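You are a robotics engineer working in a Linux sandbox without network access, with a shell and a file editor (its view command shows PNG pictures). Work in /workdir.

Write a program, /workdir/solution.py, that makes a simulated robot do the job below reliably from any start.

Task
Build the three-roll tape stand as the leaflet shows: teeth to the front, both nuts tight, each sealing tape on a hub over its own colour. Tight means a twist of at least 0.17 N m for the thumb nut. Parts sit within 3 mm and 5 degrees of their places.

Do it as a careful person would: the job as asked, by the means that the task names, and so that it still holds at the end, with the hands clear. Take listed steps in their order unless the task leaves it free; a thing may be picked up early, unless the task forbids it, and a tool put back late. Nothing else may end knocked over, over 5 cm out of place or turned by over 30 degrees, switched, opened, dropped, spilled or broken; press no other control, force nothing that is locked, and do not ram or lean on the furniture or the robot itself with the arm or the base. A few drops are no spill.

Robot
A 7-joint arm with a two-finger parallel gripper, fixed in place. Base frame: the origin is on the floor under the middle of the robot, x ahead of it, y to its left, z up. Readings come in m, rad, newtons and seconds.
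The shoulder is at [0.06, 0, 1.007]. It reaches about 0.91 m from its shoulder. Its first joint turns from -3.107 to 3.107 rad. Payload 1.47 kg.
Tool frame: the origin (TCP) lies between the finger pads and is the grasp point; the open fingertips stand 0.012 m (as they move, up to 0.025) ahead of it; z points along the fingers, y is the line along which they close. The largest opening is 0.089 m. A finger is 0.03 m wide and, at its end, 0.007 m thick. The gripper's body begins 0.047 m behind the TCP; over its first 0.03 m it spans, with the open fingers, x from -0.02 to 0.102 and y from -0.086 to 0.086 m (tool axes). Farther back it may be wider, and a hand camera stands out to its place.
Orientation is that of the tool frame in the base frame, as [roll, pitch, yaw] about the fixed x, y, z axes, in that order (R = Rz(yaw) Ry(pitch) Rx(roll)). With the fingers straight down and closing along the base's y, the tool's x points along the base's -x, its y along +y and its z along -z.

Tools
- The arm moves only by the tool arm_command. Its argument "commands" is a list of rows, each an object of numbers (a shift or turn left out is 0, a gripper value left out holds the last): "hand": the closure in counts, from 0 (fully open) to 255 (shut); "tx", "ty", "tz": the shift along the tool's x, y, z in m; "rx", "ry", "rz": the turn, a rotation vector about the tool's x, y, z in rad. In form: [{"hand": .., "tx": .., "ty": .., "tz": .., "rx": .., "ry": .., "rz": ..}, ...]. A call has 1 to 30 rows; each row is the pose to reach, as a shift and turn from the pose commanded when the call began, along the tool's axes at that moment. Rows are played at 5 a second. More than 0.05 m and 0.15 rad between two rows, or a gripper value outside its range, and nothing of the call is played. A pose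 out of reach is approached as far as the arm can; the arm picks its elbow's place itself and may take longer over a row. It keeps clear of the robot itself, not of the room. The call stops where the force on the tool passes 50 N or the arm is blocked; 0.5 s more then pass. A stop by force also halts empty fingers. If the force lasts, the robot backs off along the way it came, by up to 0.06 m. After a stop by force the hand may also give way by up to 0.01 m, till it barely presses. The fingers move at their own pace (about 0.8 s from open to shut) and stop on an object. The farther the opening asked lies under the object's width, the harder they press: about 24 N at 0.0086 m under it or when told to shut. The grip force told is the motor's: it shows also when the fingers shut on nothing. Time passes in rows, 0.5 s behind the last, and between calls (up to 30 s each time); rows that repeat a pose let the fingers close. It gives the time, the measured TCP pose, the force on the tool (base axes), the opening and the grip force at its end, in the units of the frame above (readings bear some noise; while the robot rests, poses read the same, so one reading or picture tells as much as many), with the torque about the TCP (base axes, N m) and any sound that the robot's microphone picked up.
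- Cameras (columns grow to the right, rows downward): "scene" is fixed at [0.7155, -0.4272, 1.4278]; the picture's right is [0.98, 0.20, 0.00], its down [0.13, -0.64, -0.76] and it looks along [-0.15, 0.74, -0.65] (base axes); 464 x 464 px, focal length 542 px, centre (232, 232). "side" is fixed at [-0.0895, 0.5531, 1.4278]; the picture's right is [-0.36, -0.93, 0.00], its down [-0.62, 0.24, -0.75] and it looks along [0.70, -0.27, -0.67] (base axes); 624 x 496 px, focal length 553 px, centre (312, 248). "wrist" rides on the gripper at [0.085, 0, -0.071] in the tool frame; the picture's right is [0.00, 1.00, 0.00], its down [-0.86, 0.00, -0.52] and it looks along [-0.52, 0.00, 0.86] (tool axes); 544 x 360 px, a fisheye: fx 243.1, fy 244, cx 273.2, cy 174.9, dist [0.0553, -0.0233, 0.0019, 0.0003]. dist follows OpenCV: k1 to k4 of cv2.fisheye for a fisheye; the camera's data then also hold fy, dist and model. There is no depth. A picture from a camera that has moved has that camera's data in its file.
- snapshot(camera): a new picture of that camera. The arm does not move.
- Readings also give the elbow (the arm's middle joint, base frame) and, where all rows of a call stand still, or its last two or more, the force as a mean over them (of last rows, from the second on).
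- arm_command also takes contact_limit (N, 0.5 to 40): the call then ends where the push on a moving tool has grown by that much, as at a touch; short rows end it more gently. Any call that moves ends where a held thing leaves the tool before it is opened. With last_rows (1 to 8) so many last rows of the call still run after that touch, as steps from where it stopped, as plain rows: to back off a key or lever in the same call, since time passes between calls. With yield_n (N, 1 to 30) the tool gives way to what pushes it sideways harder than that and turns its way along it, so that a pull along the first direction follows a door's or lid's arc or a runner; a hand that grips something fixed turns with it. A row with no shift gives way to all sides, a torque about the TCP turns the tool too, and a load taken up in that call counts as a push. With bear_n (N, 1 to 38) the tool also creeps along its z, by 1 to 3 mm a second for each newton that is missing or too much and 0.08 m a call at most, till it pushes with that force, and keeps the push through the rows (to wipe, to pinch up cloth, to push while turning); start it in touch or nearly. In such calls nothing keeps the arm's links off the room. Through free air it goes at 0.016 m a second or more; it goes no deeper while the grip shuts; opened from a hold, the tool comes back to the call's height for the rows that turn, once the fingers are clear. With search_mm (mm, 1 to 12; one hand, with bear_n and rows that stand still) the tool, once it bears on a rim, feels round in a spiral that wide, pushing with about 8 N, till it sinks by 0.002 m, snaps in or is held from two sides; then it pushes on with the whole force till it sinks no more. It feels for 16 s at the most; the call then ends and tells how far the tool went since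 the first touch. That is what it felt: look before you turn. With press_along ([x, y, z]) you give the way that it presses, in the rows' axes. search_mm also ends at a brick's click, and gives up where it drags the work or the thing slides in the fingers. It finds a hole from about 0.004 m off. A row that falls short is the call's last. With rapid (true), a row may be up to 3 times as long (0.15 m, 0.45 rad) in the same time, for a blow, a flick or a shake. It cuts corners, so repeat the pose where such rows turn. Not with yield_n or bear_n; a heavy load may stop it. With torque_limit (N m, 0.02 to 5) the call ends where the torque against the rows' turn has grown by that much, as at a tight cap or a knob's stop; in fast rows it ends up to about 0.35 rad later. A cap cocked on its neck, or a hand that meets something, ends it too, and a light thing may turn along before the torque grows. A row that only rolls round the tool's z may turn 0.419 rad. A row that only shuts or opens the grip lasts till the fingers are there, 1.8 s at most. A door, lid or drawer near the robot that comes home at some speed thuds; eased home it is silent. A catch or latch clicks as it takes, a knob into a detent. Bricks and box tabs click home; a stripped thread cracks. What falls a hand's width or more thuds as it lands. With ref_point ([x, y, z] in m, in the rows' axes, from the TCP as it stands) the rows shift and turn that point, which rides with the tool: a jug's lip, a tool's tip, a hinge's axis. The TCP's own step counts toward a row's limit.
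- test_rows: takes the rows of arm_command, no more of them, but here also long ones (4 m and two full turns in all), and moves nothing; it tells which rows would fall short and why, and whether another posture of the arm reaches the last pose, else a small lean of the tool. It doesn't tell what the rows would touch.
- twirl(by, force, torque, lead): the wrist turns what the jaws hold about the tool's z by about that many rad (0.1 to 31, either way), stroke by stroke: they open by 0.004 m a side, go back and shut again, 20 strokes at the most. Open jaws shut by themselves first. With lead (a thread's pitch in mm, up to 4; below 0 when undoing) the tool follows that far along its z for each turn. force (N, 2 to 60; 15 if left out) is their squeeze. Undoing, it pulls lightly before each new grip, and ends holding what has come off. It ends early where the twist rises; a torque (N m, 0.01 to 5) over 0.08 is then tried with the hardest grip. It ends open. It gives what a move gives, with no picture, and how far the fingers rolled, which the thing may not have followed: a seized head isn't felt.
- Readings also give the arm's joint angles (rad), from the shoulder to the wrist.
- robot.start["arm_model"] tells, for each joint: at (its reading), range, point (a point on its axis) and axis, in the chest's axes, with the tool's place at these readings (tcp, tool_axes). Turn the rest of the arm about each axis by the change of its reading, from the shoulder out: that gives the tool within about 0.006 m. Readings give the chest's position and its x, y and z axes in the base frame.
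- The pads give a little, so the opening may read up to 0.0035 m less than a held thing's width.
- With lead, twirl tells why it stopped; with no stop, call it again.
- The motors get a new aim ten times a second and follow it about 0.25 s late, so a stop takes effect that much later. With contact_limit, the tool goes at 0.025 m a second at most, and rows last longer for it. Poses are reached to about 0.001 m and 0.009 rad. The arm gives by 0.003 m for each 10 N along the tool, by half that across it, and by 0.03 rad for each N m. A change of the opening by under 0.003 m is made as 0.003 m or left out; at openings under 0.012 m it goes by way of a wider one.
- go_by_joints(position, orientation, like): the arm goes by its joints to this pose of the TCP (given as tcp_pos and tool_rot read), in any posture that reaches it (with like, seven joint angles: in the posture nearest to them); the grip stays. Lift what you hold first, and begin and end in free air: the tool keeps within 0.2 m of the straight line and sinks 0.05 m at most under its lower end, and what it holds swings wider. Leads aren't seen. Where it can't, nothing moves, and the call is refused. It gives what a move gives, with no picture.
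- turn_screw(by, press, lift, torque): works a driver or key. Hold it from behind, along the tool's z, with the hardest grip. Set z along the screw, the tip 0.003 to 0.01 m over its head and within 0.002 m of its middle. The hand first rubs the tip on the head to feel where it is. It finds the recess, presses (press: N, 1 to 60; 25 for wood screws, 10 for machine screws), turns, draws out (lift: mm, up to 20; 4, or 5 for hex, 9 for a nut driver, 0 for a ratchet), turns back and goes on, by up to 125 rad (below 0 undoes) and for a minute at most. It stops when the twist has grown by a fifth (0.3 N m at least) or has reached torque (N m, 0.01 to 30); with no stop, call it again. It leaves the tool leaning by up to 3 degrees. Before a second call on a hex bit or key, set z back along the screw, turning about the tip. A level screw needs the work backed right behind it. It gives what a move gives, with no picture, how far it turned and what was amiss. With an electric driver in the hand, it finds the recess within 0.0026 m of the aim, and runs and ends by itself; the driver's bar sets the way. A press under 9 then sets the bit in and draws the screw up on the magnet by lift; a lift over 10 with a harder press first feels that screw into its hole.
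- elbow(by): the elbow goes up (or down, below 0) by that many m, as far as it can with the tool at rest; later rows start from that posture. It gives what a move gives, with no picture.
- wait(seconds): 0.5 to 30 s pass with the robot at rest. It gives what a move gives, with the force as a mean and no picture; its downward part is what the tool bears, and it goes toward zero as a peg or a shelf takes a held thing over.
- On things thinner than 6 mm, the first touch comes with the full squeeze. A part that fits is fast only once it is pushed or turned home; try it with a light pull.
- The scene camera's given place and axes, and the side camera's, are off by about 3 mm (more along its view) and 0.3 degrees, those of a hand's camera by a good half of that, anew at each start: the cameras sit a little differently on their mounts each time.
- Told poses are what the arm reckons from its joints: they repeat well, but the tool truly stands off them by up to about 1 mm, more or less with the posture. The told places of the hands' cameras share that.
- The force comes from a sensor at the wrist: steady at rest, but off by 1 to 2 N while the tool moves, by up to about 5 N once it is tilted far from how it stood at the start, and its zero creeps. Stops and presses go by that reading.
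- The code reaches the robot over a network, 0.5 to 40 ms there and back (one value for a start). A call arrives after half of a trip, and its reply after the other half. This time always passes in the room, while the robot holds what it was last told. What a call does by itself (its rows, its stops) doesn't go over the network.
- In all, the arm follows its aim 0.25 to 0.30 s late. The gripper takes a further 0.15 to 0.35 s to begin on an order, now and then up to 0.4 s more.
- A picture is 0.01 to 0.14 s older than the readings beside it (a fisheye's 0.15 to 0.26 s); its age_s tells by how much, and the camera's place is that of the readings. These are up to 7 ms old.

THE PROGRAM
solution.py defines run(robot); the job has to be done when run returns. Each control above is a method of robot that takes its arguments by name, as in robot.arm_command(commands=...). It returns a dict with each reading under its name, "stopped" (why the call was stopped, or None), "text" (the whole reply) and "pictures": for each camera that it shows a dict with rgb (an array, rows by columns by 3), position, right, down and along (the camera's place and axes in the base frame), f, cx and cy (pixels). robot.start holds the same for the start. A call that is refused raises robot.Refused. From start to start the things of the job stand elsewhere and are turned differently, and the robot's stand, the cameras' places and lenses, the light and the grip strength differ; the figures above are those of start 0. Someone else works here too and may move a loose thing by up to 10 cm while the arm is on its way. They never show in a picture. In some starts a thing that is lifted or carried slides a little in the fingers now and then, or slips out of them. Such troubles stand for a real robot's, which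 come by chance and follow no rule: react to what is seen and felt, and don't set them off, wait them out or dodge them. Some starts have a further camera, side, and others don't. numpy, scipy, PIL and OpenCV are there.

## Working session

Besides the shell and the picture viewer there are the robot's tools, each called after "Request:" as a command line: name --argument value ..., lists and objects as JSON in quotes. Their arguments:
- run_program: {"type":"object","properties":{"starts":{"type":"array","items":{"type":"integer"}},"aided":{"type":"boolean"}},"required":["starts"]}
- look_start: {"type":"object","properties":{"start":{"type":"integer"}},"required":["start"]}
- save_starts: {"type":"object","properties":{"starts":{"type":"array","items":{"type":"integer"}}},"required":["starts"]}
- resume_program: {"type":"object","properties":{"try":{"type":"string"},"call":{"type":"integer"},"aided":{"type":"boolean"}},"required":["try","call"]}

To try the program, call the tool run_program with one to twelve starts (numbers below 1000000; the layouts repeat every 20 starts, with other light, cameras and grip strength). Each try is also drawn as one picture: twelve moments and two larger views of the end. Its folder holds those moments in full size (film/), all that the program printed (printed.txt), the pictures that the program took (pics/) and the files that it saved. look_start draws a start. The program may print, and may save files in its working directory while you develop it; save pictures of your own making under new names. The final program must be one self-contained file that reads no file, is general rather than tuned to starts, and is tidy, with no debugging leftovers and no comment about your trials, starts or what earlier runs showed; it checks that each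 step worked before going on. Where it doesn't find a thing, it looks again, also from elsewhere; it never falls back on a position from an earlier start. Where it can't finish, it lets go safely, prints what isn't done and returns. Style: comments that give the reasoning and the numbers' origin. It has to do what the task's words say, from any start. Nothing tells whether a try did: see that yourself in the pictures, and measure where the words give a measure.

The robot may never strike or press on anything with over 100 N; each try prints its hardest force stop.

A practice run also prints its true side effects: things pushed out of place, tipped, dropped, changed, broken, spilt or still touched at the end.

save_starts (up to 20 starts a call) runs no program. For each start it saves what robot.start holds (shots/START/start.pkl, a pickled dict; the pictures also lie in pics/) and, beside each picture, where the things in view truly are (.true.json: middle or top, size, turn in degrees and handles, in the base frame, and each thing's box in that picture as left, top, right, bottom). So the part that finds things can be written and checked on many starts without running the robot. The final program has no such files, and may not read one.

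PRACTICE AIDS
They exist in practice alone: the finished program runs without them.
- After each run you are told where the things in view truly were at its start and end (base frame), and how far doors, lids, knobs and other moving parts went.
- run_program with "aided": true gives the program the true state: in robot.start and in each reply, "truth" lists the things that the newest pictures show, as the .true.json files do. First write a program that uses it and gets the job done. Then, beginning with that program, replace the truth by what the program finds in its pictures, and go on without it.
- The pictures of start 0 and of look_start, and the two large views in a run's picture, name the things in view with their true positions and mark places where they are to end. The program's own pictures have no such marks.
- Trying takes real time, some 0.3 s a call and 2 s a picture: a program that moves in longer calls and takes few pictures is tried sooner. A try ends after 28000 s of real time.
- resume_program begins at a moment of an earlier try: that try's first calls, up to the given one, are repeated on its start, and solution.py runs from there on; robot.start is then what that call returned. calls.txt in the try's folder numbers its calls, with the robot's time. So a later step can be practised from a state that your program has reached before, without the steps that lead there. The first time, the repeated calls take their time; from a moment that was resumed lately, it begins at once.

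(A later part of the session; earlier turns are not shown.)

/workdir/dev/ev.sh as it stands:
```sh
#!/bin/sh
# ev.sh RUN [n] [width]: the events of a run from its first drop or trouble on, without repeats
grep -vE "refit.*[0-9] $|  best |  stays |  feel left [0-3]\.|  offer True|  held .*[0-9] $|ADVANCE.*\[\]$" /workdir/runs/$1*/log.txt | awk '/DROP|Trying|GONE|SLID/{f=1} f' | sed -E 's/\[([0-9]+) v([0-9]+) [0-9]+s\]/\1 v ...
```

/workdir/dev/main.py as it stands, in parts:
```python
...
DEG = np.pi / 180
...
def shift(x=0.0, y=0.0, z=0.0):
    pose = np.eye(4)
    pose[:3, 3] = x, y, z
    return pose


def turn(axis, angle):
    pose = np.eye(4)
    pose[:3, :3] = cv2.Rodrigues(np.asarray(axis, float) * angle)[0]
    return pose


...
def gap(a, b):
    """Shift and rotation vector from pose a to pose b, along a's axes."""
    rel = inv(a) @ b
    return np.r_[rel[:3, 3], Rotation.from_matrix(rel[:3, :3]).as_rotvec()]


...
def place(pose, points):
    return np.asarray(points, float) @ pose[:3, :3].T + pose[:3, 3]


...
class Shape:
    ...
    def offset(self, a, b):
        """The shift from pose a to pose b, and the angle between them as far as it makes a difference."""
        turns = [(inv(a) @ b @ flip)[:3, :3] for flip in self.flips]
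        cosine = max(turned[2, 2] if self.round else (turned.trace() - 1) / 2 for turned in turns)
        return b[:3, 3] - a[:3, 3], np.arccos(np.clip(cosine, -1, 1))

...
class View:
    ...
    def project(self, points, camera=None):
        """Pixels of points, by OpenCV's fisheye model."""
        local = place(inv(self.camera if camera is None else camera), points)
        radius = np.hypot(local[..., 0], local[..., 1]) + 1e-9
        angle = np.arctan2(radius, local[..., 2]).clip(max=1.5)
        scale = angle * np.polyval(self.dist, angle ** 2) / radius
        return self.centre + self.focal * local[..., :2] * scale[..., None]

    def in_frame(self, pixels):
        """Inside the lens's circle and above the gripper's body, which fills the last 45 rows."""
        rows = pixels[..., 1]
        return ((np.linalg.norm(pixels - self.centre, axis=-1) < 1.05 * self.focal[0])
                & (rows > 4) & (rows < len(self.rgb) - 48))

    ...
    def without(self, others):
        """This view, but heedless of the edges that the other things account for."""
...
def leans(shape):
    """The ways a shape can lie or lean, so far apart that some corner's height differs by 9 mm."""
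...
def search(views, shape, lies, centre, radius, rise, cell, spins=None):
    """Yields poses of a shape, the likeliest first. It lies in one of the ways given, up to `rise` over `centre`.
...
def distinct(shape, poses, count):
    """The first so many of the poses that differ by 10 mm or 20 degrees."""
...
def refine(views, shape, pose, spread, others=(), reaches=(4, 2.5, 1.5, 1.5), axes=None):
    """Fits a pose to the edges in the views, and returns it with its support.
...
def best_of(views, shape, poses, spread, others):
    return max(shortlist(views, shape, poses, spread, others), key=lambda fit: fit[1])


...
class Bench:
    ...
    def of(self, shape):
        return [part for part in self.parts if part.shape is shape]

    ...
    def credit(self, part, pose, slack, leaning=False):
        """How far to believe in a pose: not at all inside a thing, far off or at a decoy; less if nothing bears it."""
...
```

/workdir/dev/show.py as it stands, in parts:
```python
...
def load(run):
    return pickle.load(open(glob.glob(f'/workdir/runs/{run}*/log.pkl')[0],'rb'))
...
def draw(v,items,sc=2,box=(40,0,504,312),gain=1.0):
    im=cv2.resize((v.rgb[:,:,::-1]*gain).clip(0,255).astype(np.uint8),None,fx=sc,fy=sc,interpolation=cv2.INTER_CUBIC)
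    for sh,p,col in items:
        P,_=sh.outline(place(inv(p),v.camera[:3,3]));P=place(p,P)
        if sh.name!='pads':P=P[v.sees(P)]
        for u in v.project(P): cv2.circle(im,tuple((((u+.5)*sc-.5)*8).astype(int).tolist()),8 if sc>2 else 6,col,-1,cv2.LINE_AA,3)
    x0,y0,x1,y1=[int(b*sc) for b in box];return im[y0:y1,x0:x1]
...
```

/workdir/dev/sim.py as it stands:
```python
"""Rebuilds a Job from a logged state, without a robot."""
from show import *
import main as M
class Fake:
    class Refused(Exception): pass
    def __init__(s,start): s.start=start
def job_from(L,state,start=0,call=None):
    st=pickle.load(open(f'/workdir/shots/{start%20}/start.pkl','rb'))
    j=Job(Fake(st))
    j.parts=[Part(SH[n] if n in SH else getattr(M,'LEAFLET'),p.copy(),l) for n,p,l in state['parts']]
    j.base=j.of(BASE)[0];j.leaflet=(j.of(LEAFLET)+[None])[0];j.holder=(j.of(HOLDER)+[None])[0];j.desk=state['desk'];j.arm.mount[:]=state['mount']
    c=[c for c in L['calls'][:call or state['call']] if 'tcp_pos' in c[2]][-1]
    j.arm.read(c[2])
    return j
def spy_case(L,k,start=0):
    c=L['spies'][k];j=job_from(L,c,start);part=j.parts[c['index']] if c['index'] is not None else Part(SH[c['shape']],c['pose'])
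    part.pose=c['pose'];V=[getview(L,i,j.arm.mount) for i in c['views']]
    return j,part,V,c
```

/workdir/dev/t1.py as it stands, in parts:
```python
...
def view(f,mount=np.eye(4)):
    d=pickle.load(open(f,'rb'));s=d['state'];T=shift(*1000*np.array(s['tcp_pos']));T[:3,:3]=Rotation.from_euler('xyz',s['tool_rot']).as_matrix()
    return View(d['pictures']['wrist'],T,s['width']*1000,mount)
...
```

```bash
cd /workdir/dev; for s in 120 121 122 123; do echo == $s; sh ev.sh 038_start$s 22 135; done
```

```text
== 120
271 v47 DROP tear bar f 0.17 [371. 367. 882.]
Trying again: dropped on purpose
290 v50   GONE tear bar 3 0.06/0.07 [ 1  0  9 -6 -2  3] err [ 34.  35. 108.] tilt 90
290 v50 spy 6 r 160 tear bar [367. 331. 748.] up [0.0, 1.0, -0.0] 0.63 err [ 0. -0.  1.] tilt 90
291 v50 choose tear bar None
291 v50 choose tear bar None
299 v50 RAKE tear bar True [367. 331. 748.] [-16. -11.   0.]
299 v50 ADVANCE ['fitting a tear bar'] ['tear bar']
315 v53   GONE tear bar 3 0.39/0.60 [-4  0  0 20 -3 75] err [4. 4. 2.] tilt 91
315 v53 spy 7 r 160 tear bar [347. 318. 747.] up [0.08, 1.0, -0.02] 0.54 err [1. 1. 2.] tilt 91
316 v53 choose tear bar ('cost 0.7 w8 lean -26/-20 room -0.5', [322.0, 381.0, 755.0], [0.0, 0.7, 0.7])
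342 v57 ADVANCE ['fitting a tear bar'] ['tear bar']
359 v60   GONE tear bar 3 0.12/0.15 [ -3   2  -2  46   3 -11] err [ -5. -11.   2.] tilt 0
359 v60 spy 8 r 160 tear bar [324. 387. 747.] up [-0.0, 0.0, 1.0] 0.63 err [ 1. -0.  1.] tilt 0
360 v60 choose tear bar ('cost 0.6 w20 lean 0/0 room 12.3', [674.0, 292.0, 789.0], [0.0, 0.0, 1.0])
394 v66 choose thumb nut ('cost 0.0 w24 lean 0/0 room 2.8', [715.0, 216.0, 808.0], [0.0, 0.0, 1.0])
NEWKEY 414 arm_command heard thud
416 v69 DROP thumb nut f 0.40 [530. 193. 873.]
Trying again: dropped on purpose
435 v72   GONE thumb nut 3 0.12/0.14 [  0   0  -1  12 -13   0] err [-25. 120. 111.] tilt 90
435 v72 spy 9 r 160 thumb nut [631.  88. 744.] up [-1.0, 0.0, -0.0] 0.59 err [ 1. -0.  3.] tilt 90
450 v75 spy 10 r 100 thumb nut [632.  91. 743.] up [-1.0, 0.0, 0.0] 0.62 err [2. 3. 2.] tilt 90
== 121
268 v48   held tear bar [  0.6  -0.3   3.8  -0.2 -13.9   2.3] 0.57 w20.0 err [-0.  1. -1.] tilt 0 SLID
282 v50 choose thumb nut ('cost 0.0 w24 lean 0/0 room 3.8', [633.0, 340.0, 808.0], [0.0, 0.0, 1.0])
301 v53 DROP thumb nut f 0.93 [622. 331. 853.]
Trying again: dropped on purpose
320 v56   GONE thumb nut 3 0.09/0.12 [ 1  2  4  1 -4  0] err [ 59. 124. 114.] tilt 0
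320 v56 spy 6 r 160 thumb nut [574. 216. 737.] up [-0.0, 0.0, 1.0] 0.66 err [ 0.  0. -0.] tilt 0
335 v59 spy 7 r 100 thumb nut [574. 216. 737.] up [-0.0, 0.0, 1.0] 0.70 err [0. 0. 0.] tilt 0
336 v59 choose thumb nut ('cost 0.0 w24 lean 0/0 room 2.8', [633.0, 340.0, 808.0], [0.0, 0.0, 1.0])
403 v67   tight True [(6.3, ''), (6.3, ''), (6.3, ''), (6.3, ''), (6.3, ''), (6.3, ''), (0.2, 'twist')] [0.21, 0.19, 0.27, 0.32]
404 v67 choose thumb nut ('cost 0.0 w24 lean 0/0 room 3.6', [482.0, 431.0, 808.0], [0.0, 0.0, 1.0])
412 v69   refit thumb nut [0. 0. 0. 0. 0. 0.] 0.04 WEAK err [-63. -44.   1.] tilt 0
Trying again: the thumb nut is not where it was
412 v69 ADVANCE ['fitting a thumb nut'] ['thumb nut']
429 v72   GONE thumb nut 3 0.02/0.04 [ 1  3  4 -4  2  0] err [-63. -44.   1.] tilt 0
429 v72 spy 8 r 160 thumb nut [436. 257. 736.] up [-0.0, -0.0, 1.0] 0.67 err [ 0.  1. -1.] tilt 0
444 v75 spy 9 r 100 thumb nut [436. 257. 737.] up [-0.0, -0.0, 1.0] 0.66 err [ 0.  1. -0.] tilt 0
445 v75 choose thumb nut ('cost 0.0 w24 lean 0/0 room 3.1', [482.0, 431.0, 808.0], [0.0, 0.0, 1.0])
465 v78 DROP thumb nut f 0.70 [463. 374. 863.]
Trying again: dropped on purpose
483 v81   GONE thumb nut 3 0.11/0.17 [-1  2  3  7  3  0] err [ 66. -66. 114.] tilt 0
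483 v81 spy 10 r 160 thumb nut [412. 480. 737.] up [-0.0, -0.0, 1.0] 0.68 err [-0. -0.  0.] tilt 0
498 v84 spy 11 r 100 thumb nut [412. 480. 737.] up [-0.0, -0.0, 1.0] 0.68 err [ 0. -0. -0.] tilt 0
== 122
Trying again: the arm was stopped: stopped in row 5: the held thing left the tool; the commanded pose is now the measured one
200 v33   GONE cheek plate 3 0.15/0.16 [  0  -1   0 -16   3  -3] err [-22.  27. 111.] tilt 0
200 v33 spy 10 r 160 cheek plate [398. 549. 750.] up [1.0, 0.0, -0.0] 0.74 err [ 1. -0.  0.] tilt 90
201 v33 choose cheek plate None
201 v33 choose cheek plate None
201 v33 choose cheek plate ('cost 0.7 w56 lean 0/0 room -0.9', [428.0, 239.0, 736.0], [1.0, 0.0, 0.0])
227 v37 ADVANCE ['fitting a cheek plate'] ['cheek plate']
244 v40 choose cheek plate ('cost 0.7 w56 lean 45/-45 room 1.1', [448.0, 279.0, 790.0], [0.0, 1.0, 0.0])
267 v44   held cheek plate [ 4.1  0.8  4.3 -0.1 20.2 -3. ] 0.61 w56.1 err [ 1. -0.  0.] tilt 90 SLID
273 v44 ADVANCE ['fitting a cheek plate'] ['cheek plate']
291 v47 choose cheek plate ('cost 0.0 w12 lean -45/45 room 20.5', [368.0, 419.0, 730.0], [0.0, 0.0, 1.0])
338 v54 choose cheek plate ('cost 0.0 w12 lean 0/0 room 13.2', [552.0, 366.0, 744.0], [0.0, 0.0, 1.0])
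370 v60 choose cheek plate ('cost 0.0 w12 lean 0/0 room 2.1', [579.0, 334.0, 744.0], [0.0, 0.0, 1.0])
   STOP 384 arm_command stopped in row 4: the held thing left the tool; the commanded pose is now the measured one
Trying again: the arm was stopped: stopped in row 4: the held thing left the tool; the commanded pose is now the measured one
402 v65   GONE cheek plate 3 0.16/0.18 [  1   0   4   1 -14   2] err [  2.   1. 106.] tilt 0
402 v65 spy 11 r 160 cheek plate [271. 364. 774.] up [0.69, 0.2, -0.69] 0.57 err [-163. -166.   -9.] tilt 0
417 v68 spy 12 r 100 cheek plate [243. 321. 720.] up [-1.0, -0.0, -0.0] 0.00 err [-177. -157.  -44.] tilt 0
433 v71 spy 13 r 300 cheek plate [570. 324. 754.] up [-0.95, -0.0, -0.33] 0.47 err [  2. -23. -27.] tilt 0
448 v74 spy 14 r 100 cheek plate [696. 429. 790.] up [-0.0, -0.0, -1.0] 0.05 err [145.  63. -10.] tilt 0
REFUSED go_by_joints it found no way there; nothing moved {'position': [0.39928881397941507, -0.12367902954487392, 1.0485368050350772],
464 v77 spy 15 r 300 cheek plate [135. 430. 734.] up [-1.0, -0.0, 0.0] 0.44 err [-300. -113.  -30.] tilt 0
== 123
270 v47 DROP tear bar f 0.91 [ 483. -196.  911.]
Trying again: dropped on purpose
289 v50   GONE tear bar 3 0.09/0.14 [ 0 -1  8  6 28 -2] err [-11.  -0.  55.] tilt 90
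289 v50 spy 6 r 160 tear bar [ 498. -214.  798.] up [-0.0, 1.0, 0.0] 0.61 err [ 0. -0. -0.] tilt 90
290 v50 choose tear bar None
290 v50 choose tear bar None
290 v50 choose tear bar ('cost 0.3 w8 lean 0/-0 room 5.4', [300.0, 114.0, 754.0], [0.0, 0.7, 0.7])
Trying again: the fingers missed the tear bar
301 v52 ADVANCE ['fitting a tear bar'] ['tear bar']
317 v55   GONE tear bar 3 0.18/0.30 [ -3   7   0 -40  -1  -6] err [1. 8. 7.] tilt 158
317 v55 spy 7 r 160 tear bar [ 500. -218.  799.] up [-0.0, -0.29, -0.96] 0.61 err [-1. -0. -0.] tilt 158
318 v55 choose tear bar ('cost 0.3 w20 lean 14/10 room 2.3', [300.0, 114.0, 765.0], [0.0, 0.7, -0.7])
339 v59   held tear bar [-0.  -0.3  2.5  0.1 -9.3 -0. ] 0.77 w20.4 err [-2. -1. -2.] tilt 138 SLID
344 v59 ADVANCE ['fitting a tear bar'] ['tear bar']
360 v62   GONE tear bar 3 0.15/0.28 [-1 -7  3 97  5 -4] err [14. -1.  7.] tilt 158
360 v62 spy 8 r 160 tear bar [284. 115. 758.] up [0.0, 0.43, -0.9] 0.61 err [0. 0. 1.] tilt 158
361 v62 choose tear bar ('cost 0.7 w20 lean -27/-20 room 5.1', [301.0, 114.0, 765.0], [0.0, 0.7, -0.7])
404 v69   GONE tear bar 3 0.09/0.27 [   0   10    4 -166   20   -9] err [7. 3. 8.] tilt 158
404 v69 spy 9 r 160 tear bar [297. 112. 757.] up [0.0, 0.41, -0.91] 0.66 err [ 0.  0. -0.] tilt 158
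405 v69 choose tear bar ('cost 0.7 w20 lean 27/20 room 5.2', [301.0, 114.0, 765.0], [0.0, 0.7, -0.7])
420 v72   held tear bar [-0.8 -0.3  2.9  2.6 10.2 -3.9] 0.69 w19.9 err [-0. -1. -2.] tilt 158 SLID
446 v76   GONE tear bar 3 0.11/0.27 [   0   11    4 -167    7  -16] err [ 8. -1.  7.] tilt 158
```

```bash
cd /workdir/dev; cat > ev2.sh <<'EOF'
#!/bin/sh
# ev2.sh RUN firstcall [n] [width]: the events from that call on, with real seconds
grep -vE "refit.*[0-9] $|  best |  stays |  feel left [0-3]\.|  offer True|  held .*[0-9] $|ADVANCE|dropped on purpose" /workdir/runs/$1*/log.txt | awk -v c=$2 '/^\[/{n=substr($1,2)+0} n>=c' | sed -E 's/\[([0-9]+) v([0-9]+) ([0-9]+)s\]/\1 v\2 \3s/; s/\. / /g; s/\.\]/]/g; s/ +/ /g; s/-0\.0/0/g; s/([0-9])\.0([],])/\1\2/g' | uniq | cut -c1-${4:-125} | head -n ${3:-30}
EOF
sh ev2.sh 038_start120 450 30; echo; sh ev2.sh 038_start122 464 14; echo; sh ev2.sh 038_start126 250 50
```

```text
450 v75 1106s spy 10 r 100 thumb nut [632 91 743] up [-1, 0, 0] 0.62 err [2 3 2] tilt 90
451 v75 1108s choose thumb nut None
451 v75 1134s choose thumb nut None
451 v75 1151s choose thumb nut None
451 v75 1173s choose thumb nut None
451 v75 1174s choose thumb nut None
451 v75 1182s choose thumb nut ('cost 0.7 w24 lean -0/15 room -0.4', [499, 207, 743], [1, 0, -0.3])
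493 v82 1224s GONE thumb nut 3 0.12/0.50 [ 0 -2 -4 -28 -11 0] err [-1 0 1] tilt 90
493 v82 1239s spy 11 r 160 thumb nut [501 207 742] up [-1, 0, 0] 0.57 err [ 1 -0 1] tilt 90
494 v82 1240s choose thumb nut None
494 v82 1274s choose thumb nut None
494 v82 1278s choose thumb nut None
494 v82 1309s choose thumb nut ('cost 0.7 w24 lean 60/-15 room 7.2', [459, 247, 739], [0.3, 0, 1])
539 v89 1352s choose thumb nut ('cost 0.0 w24 lean 0/0 room 3.0', [715, 215, 809], [0, 0, 1])
603 v97 1532s tight True [(6.3, ''), (6.3, ''), (6.3, ''), (6.3, ''), (6.3, ''), (5.9, 'twist')] [0.17, 0.24, 0.32]
604 v97 1533s choose thumb nut ('cost 0.0 w24 lean 0/0 room 3.1', [632, 371, 809], [0, 0, 1])
608 v98 1536s refit thumb nut [-0 0 0 0 0 -0] 0.20 WEAK err [-4 1 -4] tilt 90
Trying again: the thumb nut is not where it was
625 v101 1548s GONE thumb nut 3 0.14/0.21 [ -4 -1 7 -4 -15 0] err [-4 1 -4] tilt 90
625 v101 1559s spy 12 r 160 thumb nut [608 85 742] up [-1, 0, 0] 0.61 err [5 2 1] tilt 90
626 v101 1561s choose thumb nut None
626 v101 1573s choose thumb nut None
626 v101 1575s choose thumb nut None
626 v101 1587s choose thumb nut ('cost 0.7 w24 lean 60/-15 room 1.6', [499, 207, 739], [0.3, 0, 1])
NEWKEY 648 arm_command heard thud
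650 v104 1611s DROP thumb nut f 1.01 [507 220 878]
670 v107 1626s GONE thumb nut 3 0.04/0.08 [ 1 -2 5 -7 -3 0] err [-42 -49 118] tilt 180
670 v107 1635s spy 13 r 160 thumb nut [543 255 736] up [0, 0, -1] 0.57 err [ 2 -1 -1] tilt 180
671 v107 1637s choose thumb nut None
671 v107 1652s choose thumb nut None

464 v77 1410s spy 15 r 300 cheek plate [135 430 734] up [-1, 0, 0] 0.44 err [-300 -113 -30] tilt 0
478 v80 1469s spy 16 r 100 cheek plate [ 62 485 781] up [0, 0, -1] 0.00 err [-353 -38 -11] tilt 0
REFUSED go_by_joints it found no way there; nothing moved {'position': [0.32154444444444447, -0.11009999999999996, 1.01685555
REFUSED go_by_joints it found no way there; nothing moved {'position': [0.3482222222222222, -0.18719999999999987, 1.032377777
502 v83 1627s spy 17 r 300 cheek plate [566 325 753] up [0.94, 01, -0.34] 0.44 err [ 33 -61 -28] tilt 0
517 v86 1707s spy 18 r 100 cheek plate [666 224 828] up [-0.63, -0.51, -0.59] 0.32 err [ 114 -165 40] tilt 0
532 v89 1765s spy 19 r 100 cheek plate [740 200 740] up [1, 0, 0] 0.50 err [ 212 -183 -32] tilt 0
547 v92 1853s spy 20 r 100 cheek plate [646 277 743] up [-0.98, 0.13, 0.13] 0.34 err [ 75 -69 -25] tilt 0
Trying again: the cheek plate is nowhere to be seen
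563 v95 1874s GONE cheek plate 3 0.13/0.18 [ 1 0 5 3 -2 6] err [ 2 1 106] tilt 0
563 v95 1967s spy 21 r 160 cheek plate [272 366 776] up [0.69, 0.18, -0.7] 0.54 err [-161 -166 -8] tilt 0
578 v98 2065s spy 22 r 100 cheek plate [245 319 722] up [1, 0, 0] 0.00 err [-175 -158 -42] tilt 0
594 v101 2291s spy 23 r 300 cheek plate [606 301 753] up [-0.95, 0, -0.31] 0.53 err [ 38 -45 -27] tilt 0
609 v104 2354s spy 24 r 100 cheek plate [702 204 787] up [-0.53, 0.03, -0.85] 0.32 err [ 163 -170 -8] tilt 0

264 v47 480s DROP tear bar f 0.51 [336 298 908]
284 v50 500s GONE tear bar 3 0.11/0.13 [ 4 0 -2 -41 78 7] err [ 69 -54 113] tilt 90
284 v50 573s spy 6 r 160 tear bar [372 315 742] up [0, 1, 0] 0.64 err [0 0 2] tilt 90
299 v53 685s spy 7 r 100 tear bar [371 316 739] up [0, 1, 0] 0.59 err [-0 1 -1] tilt 90
300 v53 692s choose tear bar None
300 v53 695s choose tear bar None
300 v53 696s choose tear bar None
300 v53 700s choose tear bar None
300 v53 703s choose tear bar None
300 v53 705s choose tear bar None
300 v53 713s choose tear bar ('cost 0.3 w8 lean 0/-0 room 4.4', [215, 346, 755], [0, 0.7, 0.7])
343 v60 746s GONE tear bar 3 0.15/0.19 [ -4 0 -3 -15 4 -4] err [-11 -7 2] tilt 0
343 v60 887s spy 8 r 160 tear bar [191 338 733] up [0.01, 0.28, 0.96] 0.34 err [-27 -12 -13] tilt 0
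REFUSED go_by_joints it found no way there; nothing moved {'position': [0.3341, -0.11225000000000006, 1.004175], 'like': [-0.
361 v63 1186s spy 9 r 300 tear bar [352 402 728] up [0, 1, 0] 0.00 err [138 56 -26] tilt 0
375 v66 1287s spy 10 r 100 tear bar [356 414 743] up [0, 0, -1] 0.30 err [136 63 -19] tilt 0
REFUSED go_by_joints it found no way there; nothing moved {'position': [0.3993888139794151, -0.1234790295448739, 1.0478347371
391 v69 1512s spy 11 r 300 tear bar [463 222 726] up [0, 0, 1] 0.37 err [ 243 -129 -20] tilt 0
406 v72 1596s spy 12 r 100 tear bar [464 216 732] up [0, 1, 0] 0.00 err [ 249 -129 -22] tilt 0
407 v72 1604s choose tear bar None
407 v72 1605s choose tear bar None
407 v72 1607s choose tear bar None
407 v72 1608s choose tear bar None
407 v72 1609s choose tear bar None
407 v72 1610s choose tear bar None
407 v72 1611s choose tear bar None
412 v72 1619s feel left 23.2 calls 2 [ 0.1 -0.4 0.2]
413 v72 1619s RAKE tear bar True [191 338 733] [0 0 0]
430 v75 1632s choose tear bar None
430 v75 1633s choose tear bar None
430 v75 1635s choose tear bar None
430 v75 1636s choose tear bar None
430 v75 1638s choose tear bar None
430 v75 1640s choose tear bar None
435 v75 1649s feel left 23.3 calls 2 [-0.3 -0.6 0.4]
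436 v75 1650s RAKE tear bar True [191 338 733] [0 0 0]
453 v78 1663s choose tear bar None
453 v78 1665s choose tear bar None
453 v78 1667s choose tear bar None
453 v78 1670s choose tear bar None
453 v78 1674s choose tear bar None
453 v78 1675s choose tear bar None
453 v78 1678s choose tear bar None
458 v78 1690s feel left 23.2 calls 2 [ 0.1 -0.5 0.2]
459 v78 1691s RAKE tear bar True [191 338 733] [0 0 0]
476 v81 1704s choose tear bar None
476 v81 1706s choose tear bar None
476 v81 1709s choose tear bar None
476 v81 1712s choose tear bar None
476 v81 1714s choose tear bar None
```

```bash
cd /workdir/dev; cat > t36.py <<'EOF'
"""why did a search miss the true pose?"""
from sim import *
import sys,time
run,k=sys.argv[1],int(sys.argv[2]);start=int(run.split('start')[1])
L=load(run);j,part,V,c=spy_case(L,k,start);shape=part.shape
T=[t for d in [x[2] for x in L['calls'][:c['call']] if x[0]=='snapshot'][-3:] for t in d.get('truth',[]) if t['name']==shape.name]
mid=(shape.corners.min(0)+shape.corners.max(0))/2
known=[place(p.pose,mid) for p in j.of(shape) if p is not part and not p.lost]
T=[t for t in T if all(np.linalg.norm(np.array(t['centre'])*1000-q)>8 for q in known)];t=T[-1];print({a:t[a] for a in t if a!='box'})
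others=j.others(part);views=[v.without(others) for v in V]
yaw=t.get('yaw',t.get('turn',0))
cands=[shift(*np.array(t['centre'])*1000)@turn(Z,(yaw+a)*DEG)@lie@shift(*-mid) for a in (0,90,180,270) for lie in shape.lies]
true,q=best_of(views,shape,cands,(2,2,1,0,0,.03),others);print('true',true[:3,3].round(),true[2,:3],'support %.2f'%q,'raw %.2f'%refine(V,shape,true,(1,1,1,0,0,.01),others)[1],'credit',j.credit(part,true,9),j.credit(part,true,3))
cell=np.clip(shape.radius/6,3,4);t0=time.time()
poses=list(search(views,shape,leans(shape),np.array([*c['centre'][:2,3],j.desk]),c['radius'],68,cell));print('%.0fs'%(time.time()-t0),len(poses))
def near(p): return any(np.linalg.norm(s)<10 and a<20*DEG for s,a in [shape.offset(p@l,true) for l in shape.lookalikes])
print('ranks',[i for i,p in enumerate(poses) if near(p)][:8])
P=(pose for pose in poses if sum(view.in_frame(view.project(pose[:3, 3])) for view in views) > 1)
P=(pose for rank, pose in enumerate(P) if j.credit(part, pose, 9) > (0 if rank < 30 else 0.9))
D=distinct(shape,P,40);print('in the 40:',[(i,gap(true,p).round(2)) for i,p in enumerate(D) if near(p)])
f,q=c['found'];print('found',f[:3,3].round(),q)
im=np.hstack([draw(v,[(shape,true,(0,255,0)),(shape,f,(0,0,255))],1.2,gain=1.2) for v in views]);cv2.imwrite(f'/workdir/v/{sys.argv[3]}.png',im)
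EOF
python t36.py 038_start122 11 a > o1.txt 2>&1 & python t36.py 038_start126 8 b; wait; cat o1.txt
```

```text
{'name': 'tear bar', 'centre': [0.22, 0.351, 0.754], 'size': [0.2, 0.02, 0.015], 'yaw': -72.0, 'tilt': 0, 'foot_top_z': [0.746, 0.761]}
true [220. 352. 746.] [0. 0. 1.] support 0.49 raw 0.49 credit 1.0 1.0
39s 3000
ranks [85, 90, 113, 146, 281, 286, 311, 354]
in the 40: []
found [191. 338. 733.] 0.34292655842530745
{'name': 'cheek plate', 'centre': [0.415, 0.523, 0.764], 'size': [0.012, 0.12, 0.056], 'yaw': 130.0, 'tilt': 0, 'foot_top_z': [0.736, 0.792]}
true [416. 523. 735.] [0. 0. 1.] support 0.58 raw 0.61 credit 1.0 1.0
29s 3000
ranks [170, 486, 579, 1578, 2889]
in the 40: []
found [271. 364. 774.] 0.5651811783844696
```

View /workdir/v/a.png

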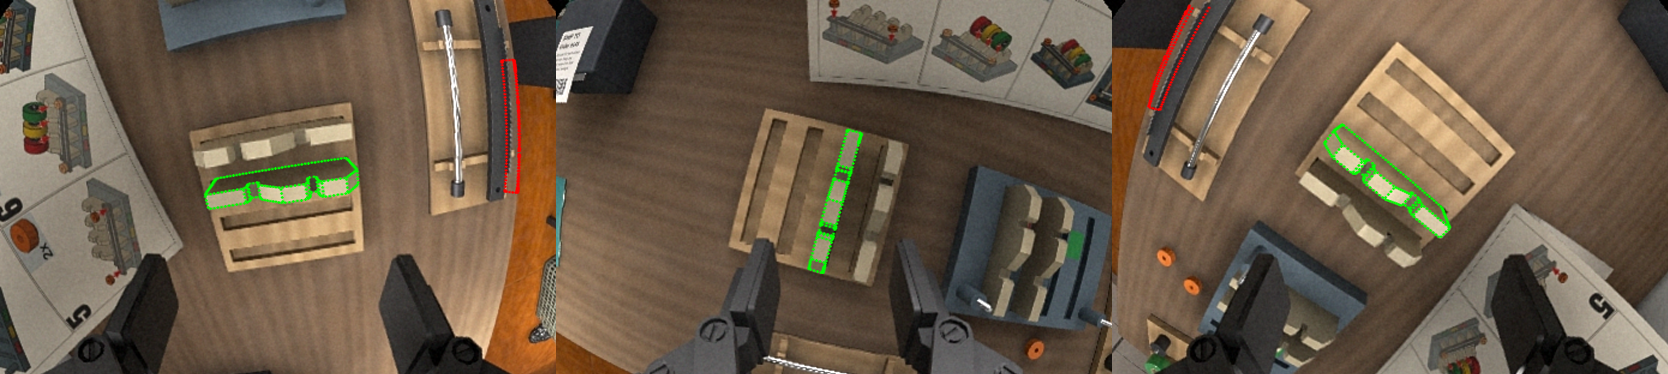

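View /workdir/v/b.png

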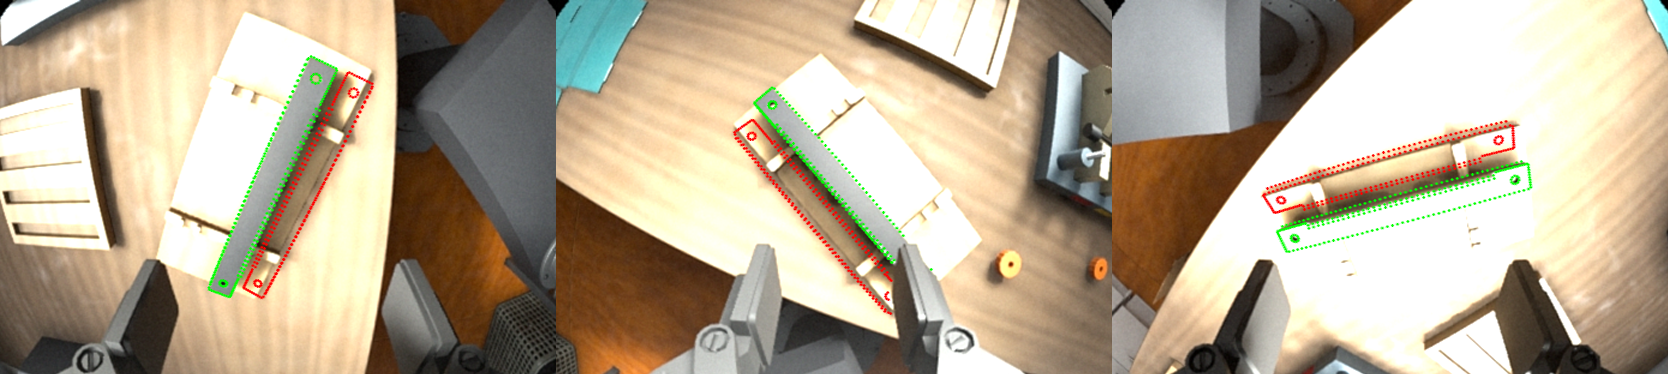

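```bash
cd /workdir; sed -n 1,150p src/c_vision.py
```

```text
# ---------------------------------------------------------------- seeing

class View:
    """A wrist picture. `mount` corrects the camera's told pose and is shared by all views."""

    def __init__(self, picture, tool, width, mount, heeded=None):
        self.picture, self.rgb = picture, picture["rgb"]
        self.smooth = cv2.GaussianBlur(self.rgb.astype(np.float32), (0, 0), 0.7)
        self.tool, self.width, self.mount = tool, width, mount
        self.fingers = fingers_shape(round(width), round(width), 1.5)
        self.heeded = np.ones(self.rgb.shape[:2], np.float32) if heeded is None else heeded
        self.told = frame(1000 * np.array(picture["position"]), [picture[k] for k in ("right", "down", "along")])
        self.focal = np.array([picture["f"], picture["fy"]])
        self.centre = np.array([picture["cx"], picture["cy"]]) - 0.5  # OpenCV counts from a pixel's middle
        self.dist = np.r_[np.asarray(picture["dist"])[::-1], 1.0]

    @property
    def camera(self):
        return self.told @ self.mount

    def project(self, points, camera=None):
        """Pixels of points, by OpenCV's fisheye model."""
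        local = place(inv(self.camera if camera is None else camera), points)
        radius = np.hypot(local[..., 0], local[..., 1]) + 1e-9
        angle = np.arctan2(radius, local[..., 2]).clip(max=1.5)
        scale = angle * np.polyval(self.dist, angle ** 2) / radius
        return self.centre + self.focal * local[..., :2] * scale[..., None]

    def in_frame(self, pixels):
        """Inside the lens's circle and above the gripper's body, which fills the last 45 rows."""
        rows = pixels[..., 1]
        return ((np.linalg.norm(pixels - self.centre, axis=-1) < 1.05 * self.focal[0])
                & (rows > 4) & (rows < len(self.rgb) - 48))

    def sees(self, points, others=()):
        """Which points are in the frame and hidden neither by the fingers nor by other parts."""
        seen = self.in_frame(self.project(points))
        for shape, pose in [(self.fingers, self.tool), *others]:
            back = inv(pose)
            seen[seen] = ~shape.hides(place(back, self.camera[:3, 3]), place(back, points[seen]))
        return seen

    def outline(self, shape, pose, others=()):
        """Points and tangents, in the shape's own frame, of its edges that show here."""
        points, tangents = shape.outline(place(inv(pose), self.camera[:3, 3]))
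        if shape.name == "pads":
            return points, tangents
        seen = self.sees(place(pose, points), others)
        columns, rows = self.project(place(pose, points[seen])).round().astype(int).T
        seen[seen] = self.heeded[rows, columns] > 0
        return points[seen], tangents[seen]

    def heeding(self, weights):
        return View(self.picture, self.tool, self.width, self.mount, weights)

    def without(self, others):
        """This view, but heedless of the edges that the other things account for."""
        view = self.heeding(self.heeded.copy())
        for shape, pose in others:
            points, tangents = self.outline(shape, pose, [other for other in others if other[1] is not pose])
            ends = self.project(place(pose, np.stack([points - 2.5 * tangents, points + 2.5 * tangents], 1)))
            cv2.polylines(view.heeded, list(ends.round().astype(np.int32)), False, 0, 2)
        return view

    def since(self, old):
        """This view, heeding next to nothing but what has changed since an old one from the same pose."""
        now, before = (np.log(view.smooth + 15) for view in (self, old))
        now -= np.median(now - before, axis=(0, 1))
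        near = np.ones((5, 5))  # the pose repeats to a pixel or two
        changed = np.maximum(now - cv2.dilate(before, near), cv2.erode(before, near) - now).max(2) > 0.12
        changed = cv2.morphologyEx(changed.astype(np.float32), cv2.MORPH_OPEN, np.ones((2, 2)))
        return self.heeding(cv2.dilate(changed, np.ones((9, 9))).clip(0.01))

    def sample(self, pixels, picture=None):
        pixels = pixels.astype(np.float32)
        return cv2.remap(self.smooth if picture is None else picture, pixels[..., 0], pixels[..., 1], cv2.INTER_CUBIC)

    def match(self, shape, pose, reach, others=()):
        """Looks across each visible model edge, `reach` pixels each way, for an edge in the picture.

        Returns the model points, the normals and pixels of what was found, and weights from 0 to 1.
        """
        points, tangents = self.outline(shape, pose, others)
        if not len(points):
            return points, np.zeros((0, 2)), np.zeros((0, 2)), np.zeros(0)
        pixels = self.project(place(pose, points))
        along = unit(self.project(place(pose, points + 0.1 * tangents)) - pixels)
        normals = along[:, ::-1] * (1, -1)
        offsets = np.arange(-reach - 1, reach + 1.01, 0.25)
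        across = pixels[:, None] + normals[:, None] * offsets[:, None]
        strips = [self.sample(across + k * along[:, None]) for k in (-1.2, 0, 1.2)]
        profile = np.mean(strips, 0)
        level = profile.mean(2)[:, 2:-2] + 25
        slope = np.linalg.norm(profile[:, 4:] - profile[:, :-4], axis=2)
        # An edge that merely crosses the model's changes the picture along it as well.
        drift = np.linalg.norm(strips[2] - strips[0], axis=2)[:, 2:-2] / 2.4
        contrast = (slope - drift).clip(0) / level * self.sample(across, self.heeded)[:, 2:-2].clip(0, 1)
        weight = (contrast ** 2 / (contrast ** 2 + 0.045 ** 2))[:, 1:-1]
        peak = (slope[:, 1:-1] >= slope[:, 2:]) & (slope[:, 1:-1] >= slope[:, :-2])
        offsets = offsets[3:-3]
        merit = peak * weight * (0.6 + contrast[:, 1:-1].clip(max=0.4)) * np.exp(-(offsets / reach) ** 2)
        i, best = np.arange(len(points)), merit.argmax(1)
        a, b, c = slope[i, best], slope[i, best + 1], slope[i, best + 2]
        found = offsets[best] + 0.125 * ((a - c) / np.minimum(a - 2 * b + c, -1e-6)).clip(-1, 1)
        return points, normals, pixels + normals * found[:, None], (peak * weight)[i, best]

    def misses(self, pose, matches, camera=None):
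        """How many pixels the matched model points lie beside their edges."""
        points, normals, found, _ = matches
        return ((self.project(place(pose, points), camera) - found) * normals).sum(1)

    def edges(self):
        """Each pixel's edge direction, as a complex number with the angle doubled; 0 to 1 in size."""
        tone = np.log(self.smooth.clip(0) + 25)
        dx, dy = (cv2.Sobel(tone, cv2.CV_32F, *order, scale=0.125) for order in ((1, 0), (0, 1)))
        edges = -((dx + 1j * dy) ** 2).sum(2) / ((dx * dx + dy * dy).sum(2) + 0.06 ** 2) * self.heeded
        return cv2.GaussianBlur(np.dstack([edges.real, edges.imag]), (0, 0), 1.5)

    def votes(self, points, directions):
        """Which points show; and how well the picture agrees with an edge through them in each direction."""
        seen = self.sees(points)
        column, row = self.project(points[seen]).round().astype(int).T
        rays = unit(place(inv(self.camera), points[seen])).astype(np.float32)
        ways = (directions @ self.camera[:3, :3]).astype(np.float32)
        # How the directions run in the picture; the lens is taken to keep angles, as it nearly does.
        bend = (rays[:, 0] + 1j * rays[:, 1]) / (1 + rays[:, 2])
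        runs = ways[:, :1] + 1j * ways[:, 1:2] - bend * (ways @ rays.T + ways[:, 2:])
        edges = self.edges[row, column].view(np.complex64)[:, 0]
        return seen, (edges * runs.conj() ** 2).real / (abs(runs) ** 2 + 0.05)

    def tint(self, points):
        """The summed colour, less its grey, at those of the points that show. Glare adds nothing to it."""
        points = points[self.sees(points)]
        if not len(points):
            return np.zeros(3)
        colours = self.sample(self.project(points)[None])[0]
        return (colours - colours.mean(1, keepdims=True)).sum(0)


@functools.lru_cache(maxsize=None)
def leans(shape):
    """The ways a shape can lie or lean, so far apart that some corner's height differs by 9 mm."""
    kept, profiles = [], np.full((1, len(shape.corners)), np.inf)
    grid = itertools.product(range(0, 181 // len(shape.flips), 2), [0] if shape.round else range(0, 360, 2))
    for lean in [*shape.lies, *(turn(Y, tilt * DEG) @ turn(Z, spin * DEG) for tilt, spin in grid)]:
        heights = (shape.corners - shape.corners.mean(0)) @ lean[2, :3]
        if np.ptp(heights) < 100 and abs(profiles - heights).max(1).min() > min(9, shape.radius / 4):
```

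```bash
cd /workdir/dev; f() { sh ev2.sh $1 $2 200 120 | grep -v "None$" | grep -v REFUSED | head -$3; echo; }; f 038_start126 476 22; f 038_start125 300 14; f 038_start137 260 24; f 038_start124 300 22
```

```text
481 v81 1727s feel left 23.2 calls 2 [ 0.2 -0.6 0.2]
482 v81 1728s RAKE tear bar True [191 338 733] [0 0 0]
504 v84 1763s feel left 23.2 calls 2 [ 0.4 -0.6 0.1]
505 v84 1764s RAKE tear bar True [191 338 733] [0 0 0]
527 v87 1794s feel left 23.4 calls 2 [ 0.6 -0.4 0.5]
528 v87 1795s RAKE tear bar True [191 338 733] [0 0 0]
550 v90 1841s feel left 23.5 calls 2 [ 0.5 -0.4 0.3]
551 v90 1842s RAKE tear bar True [191 338 733] [0 0 0]
573 v93 1886s feel left 23.2 calls 2 [ 0.5 -0.2 0.3]
574 v93 1887s RAKE tear bar True [191 338 733] [0 0 0]
596 v96 1936s feel left 23.3 calls 2 [ 0.6 -0.3 0.5]
597 v96 1937s RAKE tear bar True [191 338 733] [0 0 0]
619 v99 1972s feel left 23.4 calls 2 [ 0.3 -0.4 0.5]
620 v99 1973s RAKE tear bar True [191 338 733] [0 0 0]
642 v102 2013s feel left 23.3 calls 2 [ 0.4 -0.7 0.8]
643 v102 2014s RAKE tear bar True [191 338 733] [0 0 0]
667 v105 2069s RAKE tear bar True [191 338 733] [35 18 0]
684 v108 2083s GONE tear bar 3 0.19/0.29 [ 0 2 7 -35 -36 24] err [ -7 -2 -13] tilt 0
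684 v108 2218s spy 13 r 160 tear bar [235 359 745] up [0, 0, 1] 0.49 err [-0 0 -1] tilt 0
685 v108 2228s choose tear bar ('cost 0.6 w20 lean 0/0 room 10.8', [486, 238, 787], [0, 0, 1])
717 v114 2254s choose thumb nut ('cost 0.0 w24 lean 0/0 room 3.9', [419, 296, 808], [0, 0, 1])
NEWKEY 736 arm_command heard thud

300 v52 534s choose tear bar ('cost 0.6 w20 lean 0/0 room 12.6', [512, 254, 787], [0, 0, 1])
321 v55 550s DROP tear bar f 0.64 [421 295 870]
339 v58 567s GONE tear bar 3 0.10/0.11 [ 0 0 6 -21 5 7] err [ 84 7 119] tilt 158
339 v58 704s spy 10 r 160 tear bar [382 263 741] up [0, -0.29, -0.96] 0.77 err [-1 0 -0] tilt 158
354 v61 804s spy 11 r 100 tear bar [383 263 742] up [0.01, -0.12, -0.99] 0.53 err [-2 0 0] tilt 158
355 v61 835s choose tear bar ('cost 0.7 w20 lean 0/-0 room 2.7', [234, 365, 764], [0, 0.7, -0.7])
 STOP 366 arm_command stopped in row 4: the held thing left the tool; the commanded pose is now the measured one
Trying again: the arm was stopped: stopped in row 4: the held thing left the tool; the commanded pose is now the measure
382 v66 858s GONE tear bar 3 0.05/0.18 [ -2 5 -2 -60 30 -34] err [ 6 1 16] tilt 158
382 v66 998s spy 12 r 160 tear bar [373 262 742] up [0, -0.29, -0.96] 0.66 err [-1 -0 1] tilt 158
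383 v66 1019s choose tear bar ('cost 0.7 w20 lean -0/-0 room -0.6', [234, 365, 764], [0, 0.7, -0.7])
426 v73 1053s GONE tear bar 3 0.15/0.66 [ 1 0 -4 22 -2 -9] err [-4 -2 0] tilt 90
426 v73 1177s spy 13 r 160 tear bar [245 370 756] up [0, 1, 0] 0.60 err [-0 -1 -0] tilt 90
427 v73 1206s choose tear bar ('cost 0.0 w8 lean -0/-0 room 11.9', [234, 365, 754], [0, 0.7, 0.7])

277 v47 528s DROP tear bar f 0.60 [384 287 874]
295 v50 547s GONE tear bar 3 0.07/0.07 [ 4 0 -2 -17 27 5] err [ 53 38 103] tilt 158
295 v50 683s spy 6 r 160 tear bar [376 241 755] up [0.14, 0.34, -0.93] 0.55 err [-2 0 -1] tilt 158
296 v50 720s choose tear bar ('cost 0.3 w20 lean -8/-0 room 5.9', [205, 368, 764], [0, 0.7, -0.7])
337 v57 756s GONE tear bar 3 0.14/0.19 [ -1 -2 0 -16 -17 122] err [4 7 7] tilt 158
337 v57 893s spy 7 r 160 tear bar [202 363 756] up [0, 0.39, -0.92] 0.65 err [-1 -1 -1] tilt 158
338 v57 932s choose tear bar ('cost 0.6 w20 lean -0/-0 room 4.1', [204, 368, 765], [0, 0.7, -0.7])
380 v64 969s GONE tear bar 3 0.07/0.20 [ -2 -2 -1 -14 -26 122] err [5 5 7] tilt 158
380 v64 1095s spy 8 r 160 tear bar [201 365 756] up [0, 0.39, -0.92] 0.67 err [-1 -0 -1] tilt 158
381 v64 1130s choose tear bar ('cost 0.6 w20 lean -0/-0 room 4.4', [204, 368, 765], [0, 0.7, -0.7])
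422 v71 1171s GONE tear bar 3 0.07/0.14 [ 1 -11 -3 -82 -3 17] err [5 5 7] tilt 158
422 v71 1281s spy 9 r 160 tear bar [201 365 756] up [0, 0.4, -0.92] 0.66 err [-1 -0 -1] tilt 158
423 v71 1317s choose tear bar ('cost 0.6 w20 lean -0/-0 room 4.5', [204, 368, 765], [0, 0.7, -0.7])
465 v78 1352s GONE tear bar 3 0.12/0.30 [ -1 -8 -3 8 -19 4] err [5 6 7] tilt 158
465 v78 1445s spy 10 r 160 tear bar [201 363 756] up [0, 0.39, -0.92] 0.64 err [-1 -1 -1] tilt 158
466 v78 1470s choose tear bar ('cost 0.6 w20 lean -0/-0 room 4.1', [204, 368, 765], [0, 0.7, -0.7])
507 v85 1499s GONE tear bar 3 0.07/0.29 [ 0 7 5 -127 8 -10] err [4 5 7] tilt 158
507 v85 1587s spy 11 r 160 tear bar [202 365 756] up [0, 0.39, -0.92] 0.66 err [-1 0 -1] tilt 158
508 v85 1608s choose tear bar ('cost 0.6 w20 lean -0/-0 room 4.2', [204, 368, 765], [0, 0.7, -0.7])
549 v92 1644s GONE tear bar 3 0.05/0.20 [ -1 -2 -1 -11 -24 120] err [4 5 7] tilt 158
549 v92 1739s spy 12 r 160 tear bar [201 365 756] up [0, 0.4, -0.92] 0.66 err [-2 -0 -1] tilt 158
550 v92 1768s choose tear bar ('cost 0.6 w20 lean -0/-0 room 4.5', [204, 368, 765], [0, 0.7, -0.7])
591 v99 1805s GONE tear bar 3 0.07/0.17 [ -1 0 -1 17 -34 112] err [4 5 7] tilt 158
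591 v99 1949s spy 13 r 160 tear bar [202 364 756] up [0, 0.39, -0.92] 0.64 err [-1 -1 -1] tilt 158

318 v53 570s DROP tear bar f 0.41 [347 485 916]
337 v56 586s GONE tear bar 3 0.06/0.06 [ 0 0 -1 -4 0 -11] err [ 14 -99 104] tilt 9
337 v56 720s spy 8 r 160 tear bar [388 540 741] up [-0.12, 0.06, 0.99] 0.48 err [ 0 -0 -1] tilt 9
352 v59 832s spy 9 r 100 tear bar [388 540 740] up [-0.1, 0.06, 0.99] 0.51 err [ 0 1 -2] tilt 9
353 v59 841s choose tear bar ('cost 0.0 w20 lean 31/25 room 2.1', [471, 411, 788], [0, 0, 1])
385 v65 869s choose thumb nut ('cost 0.0 w24 lean 0/0 room 3.7', [497, 495, 808], [0, 0, 1])
406 v68 886s DROP thumb nut f 0.37 [577 403 857]
424 v71 905s GONE thumb nut 3 0.04/0.10 [ 2 -1 8 -4 8 0] err [120 86 115] tilt 0
424 v71 922s spy 10 r 160 thumb nut [428 310 806] up [-0.76, 0, 0.65] 0.41 err [ 24 -66 69] tilt 0
439 v74 953s spy 11 r 100 thumb nut [339 288 741] up [-0.99, 0, -0.17] 0.25 err [-65 -88 4] tilt 0
455 v77 984s spy 12 r 300 thumb nut [759 343 734] up [0, 0, 1] 0.53 err [ 1 1 -3] tilt 180
471 v80 1010s spy 13 r 100 thumb nut [758 343 737] up [0, 0, -1] 0.68 err [ 0 1 -0] tilt 180
481 v80 1148s RAKE thumb nut True [758 343 737] [-111 41 0]
498 v83 1164s GONE thumb nut 3 0.04/0.16 [ 0 -4 -12 -6 -12 0] err [ 1 -11 -0] tilt 180
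498 v83 1174s spy 14 r 160 thumb nut [646 396 737] up [0, 0, -1] 0.64 err [0 1 0] tilt 180
499 v83 1241s choose thumb nut ('cost 0.7 w24 lean 60/-15 room 2.9', [544, 220, 742], [1, 0, -0.3])
542 v90 1285s GONE thumb nut 3 0.08/0.47 [ 0 1 -4 1 20 0] err [-5 2 -0] tilt 90
542 v90 1302s spy 15 r 160 thumb nut [549 219 741] up [-1, 0, 0] 0.52 err [-0 1 0] tilt 90
543 v90 1358s choose thumb nut ('cost 0.7 w24 lean 60/-15 room 7.1', [544, 220, 738], [0.3, 0, 1])
589 v97 1405s GONE thumb nut 3 0.43/0.52 [ -4 0 1 -14 8 0] err [-3 -0 -1] tilt 0
589 v97 1414s spy 16 r 160 thumb nut [548 221 738] up [0, 0, 1] 0.53 err [-0 1 1] tilt 0
590 v97 1417s choose thumb nut ('cost 0.0 w24 lean 0/0 room 4.2', [497, 496, 807], [0, 0, 1])
```

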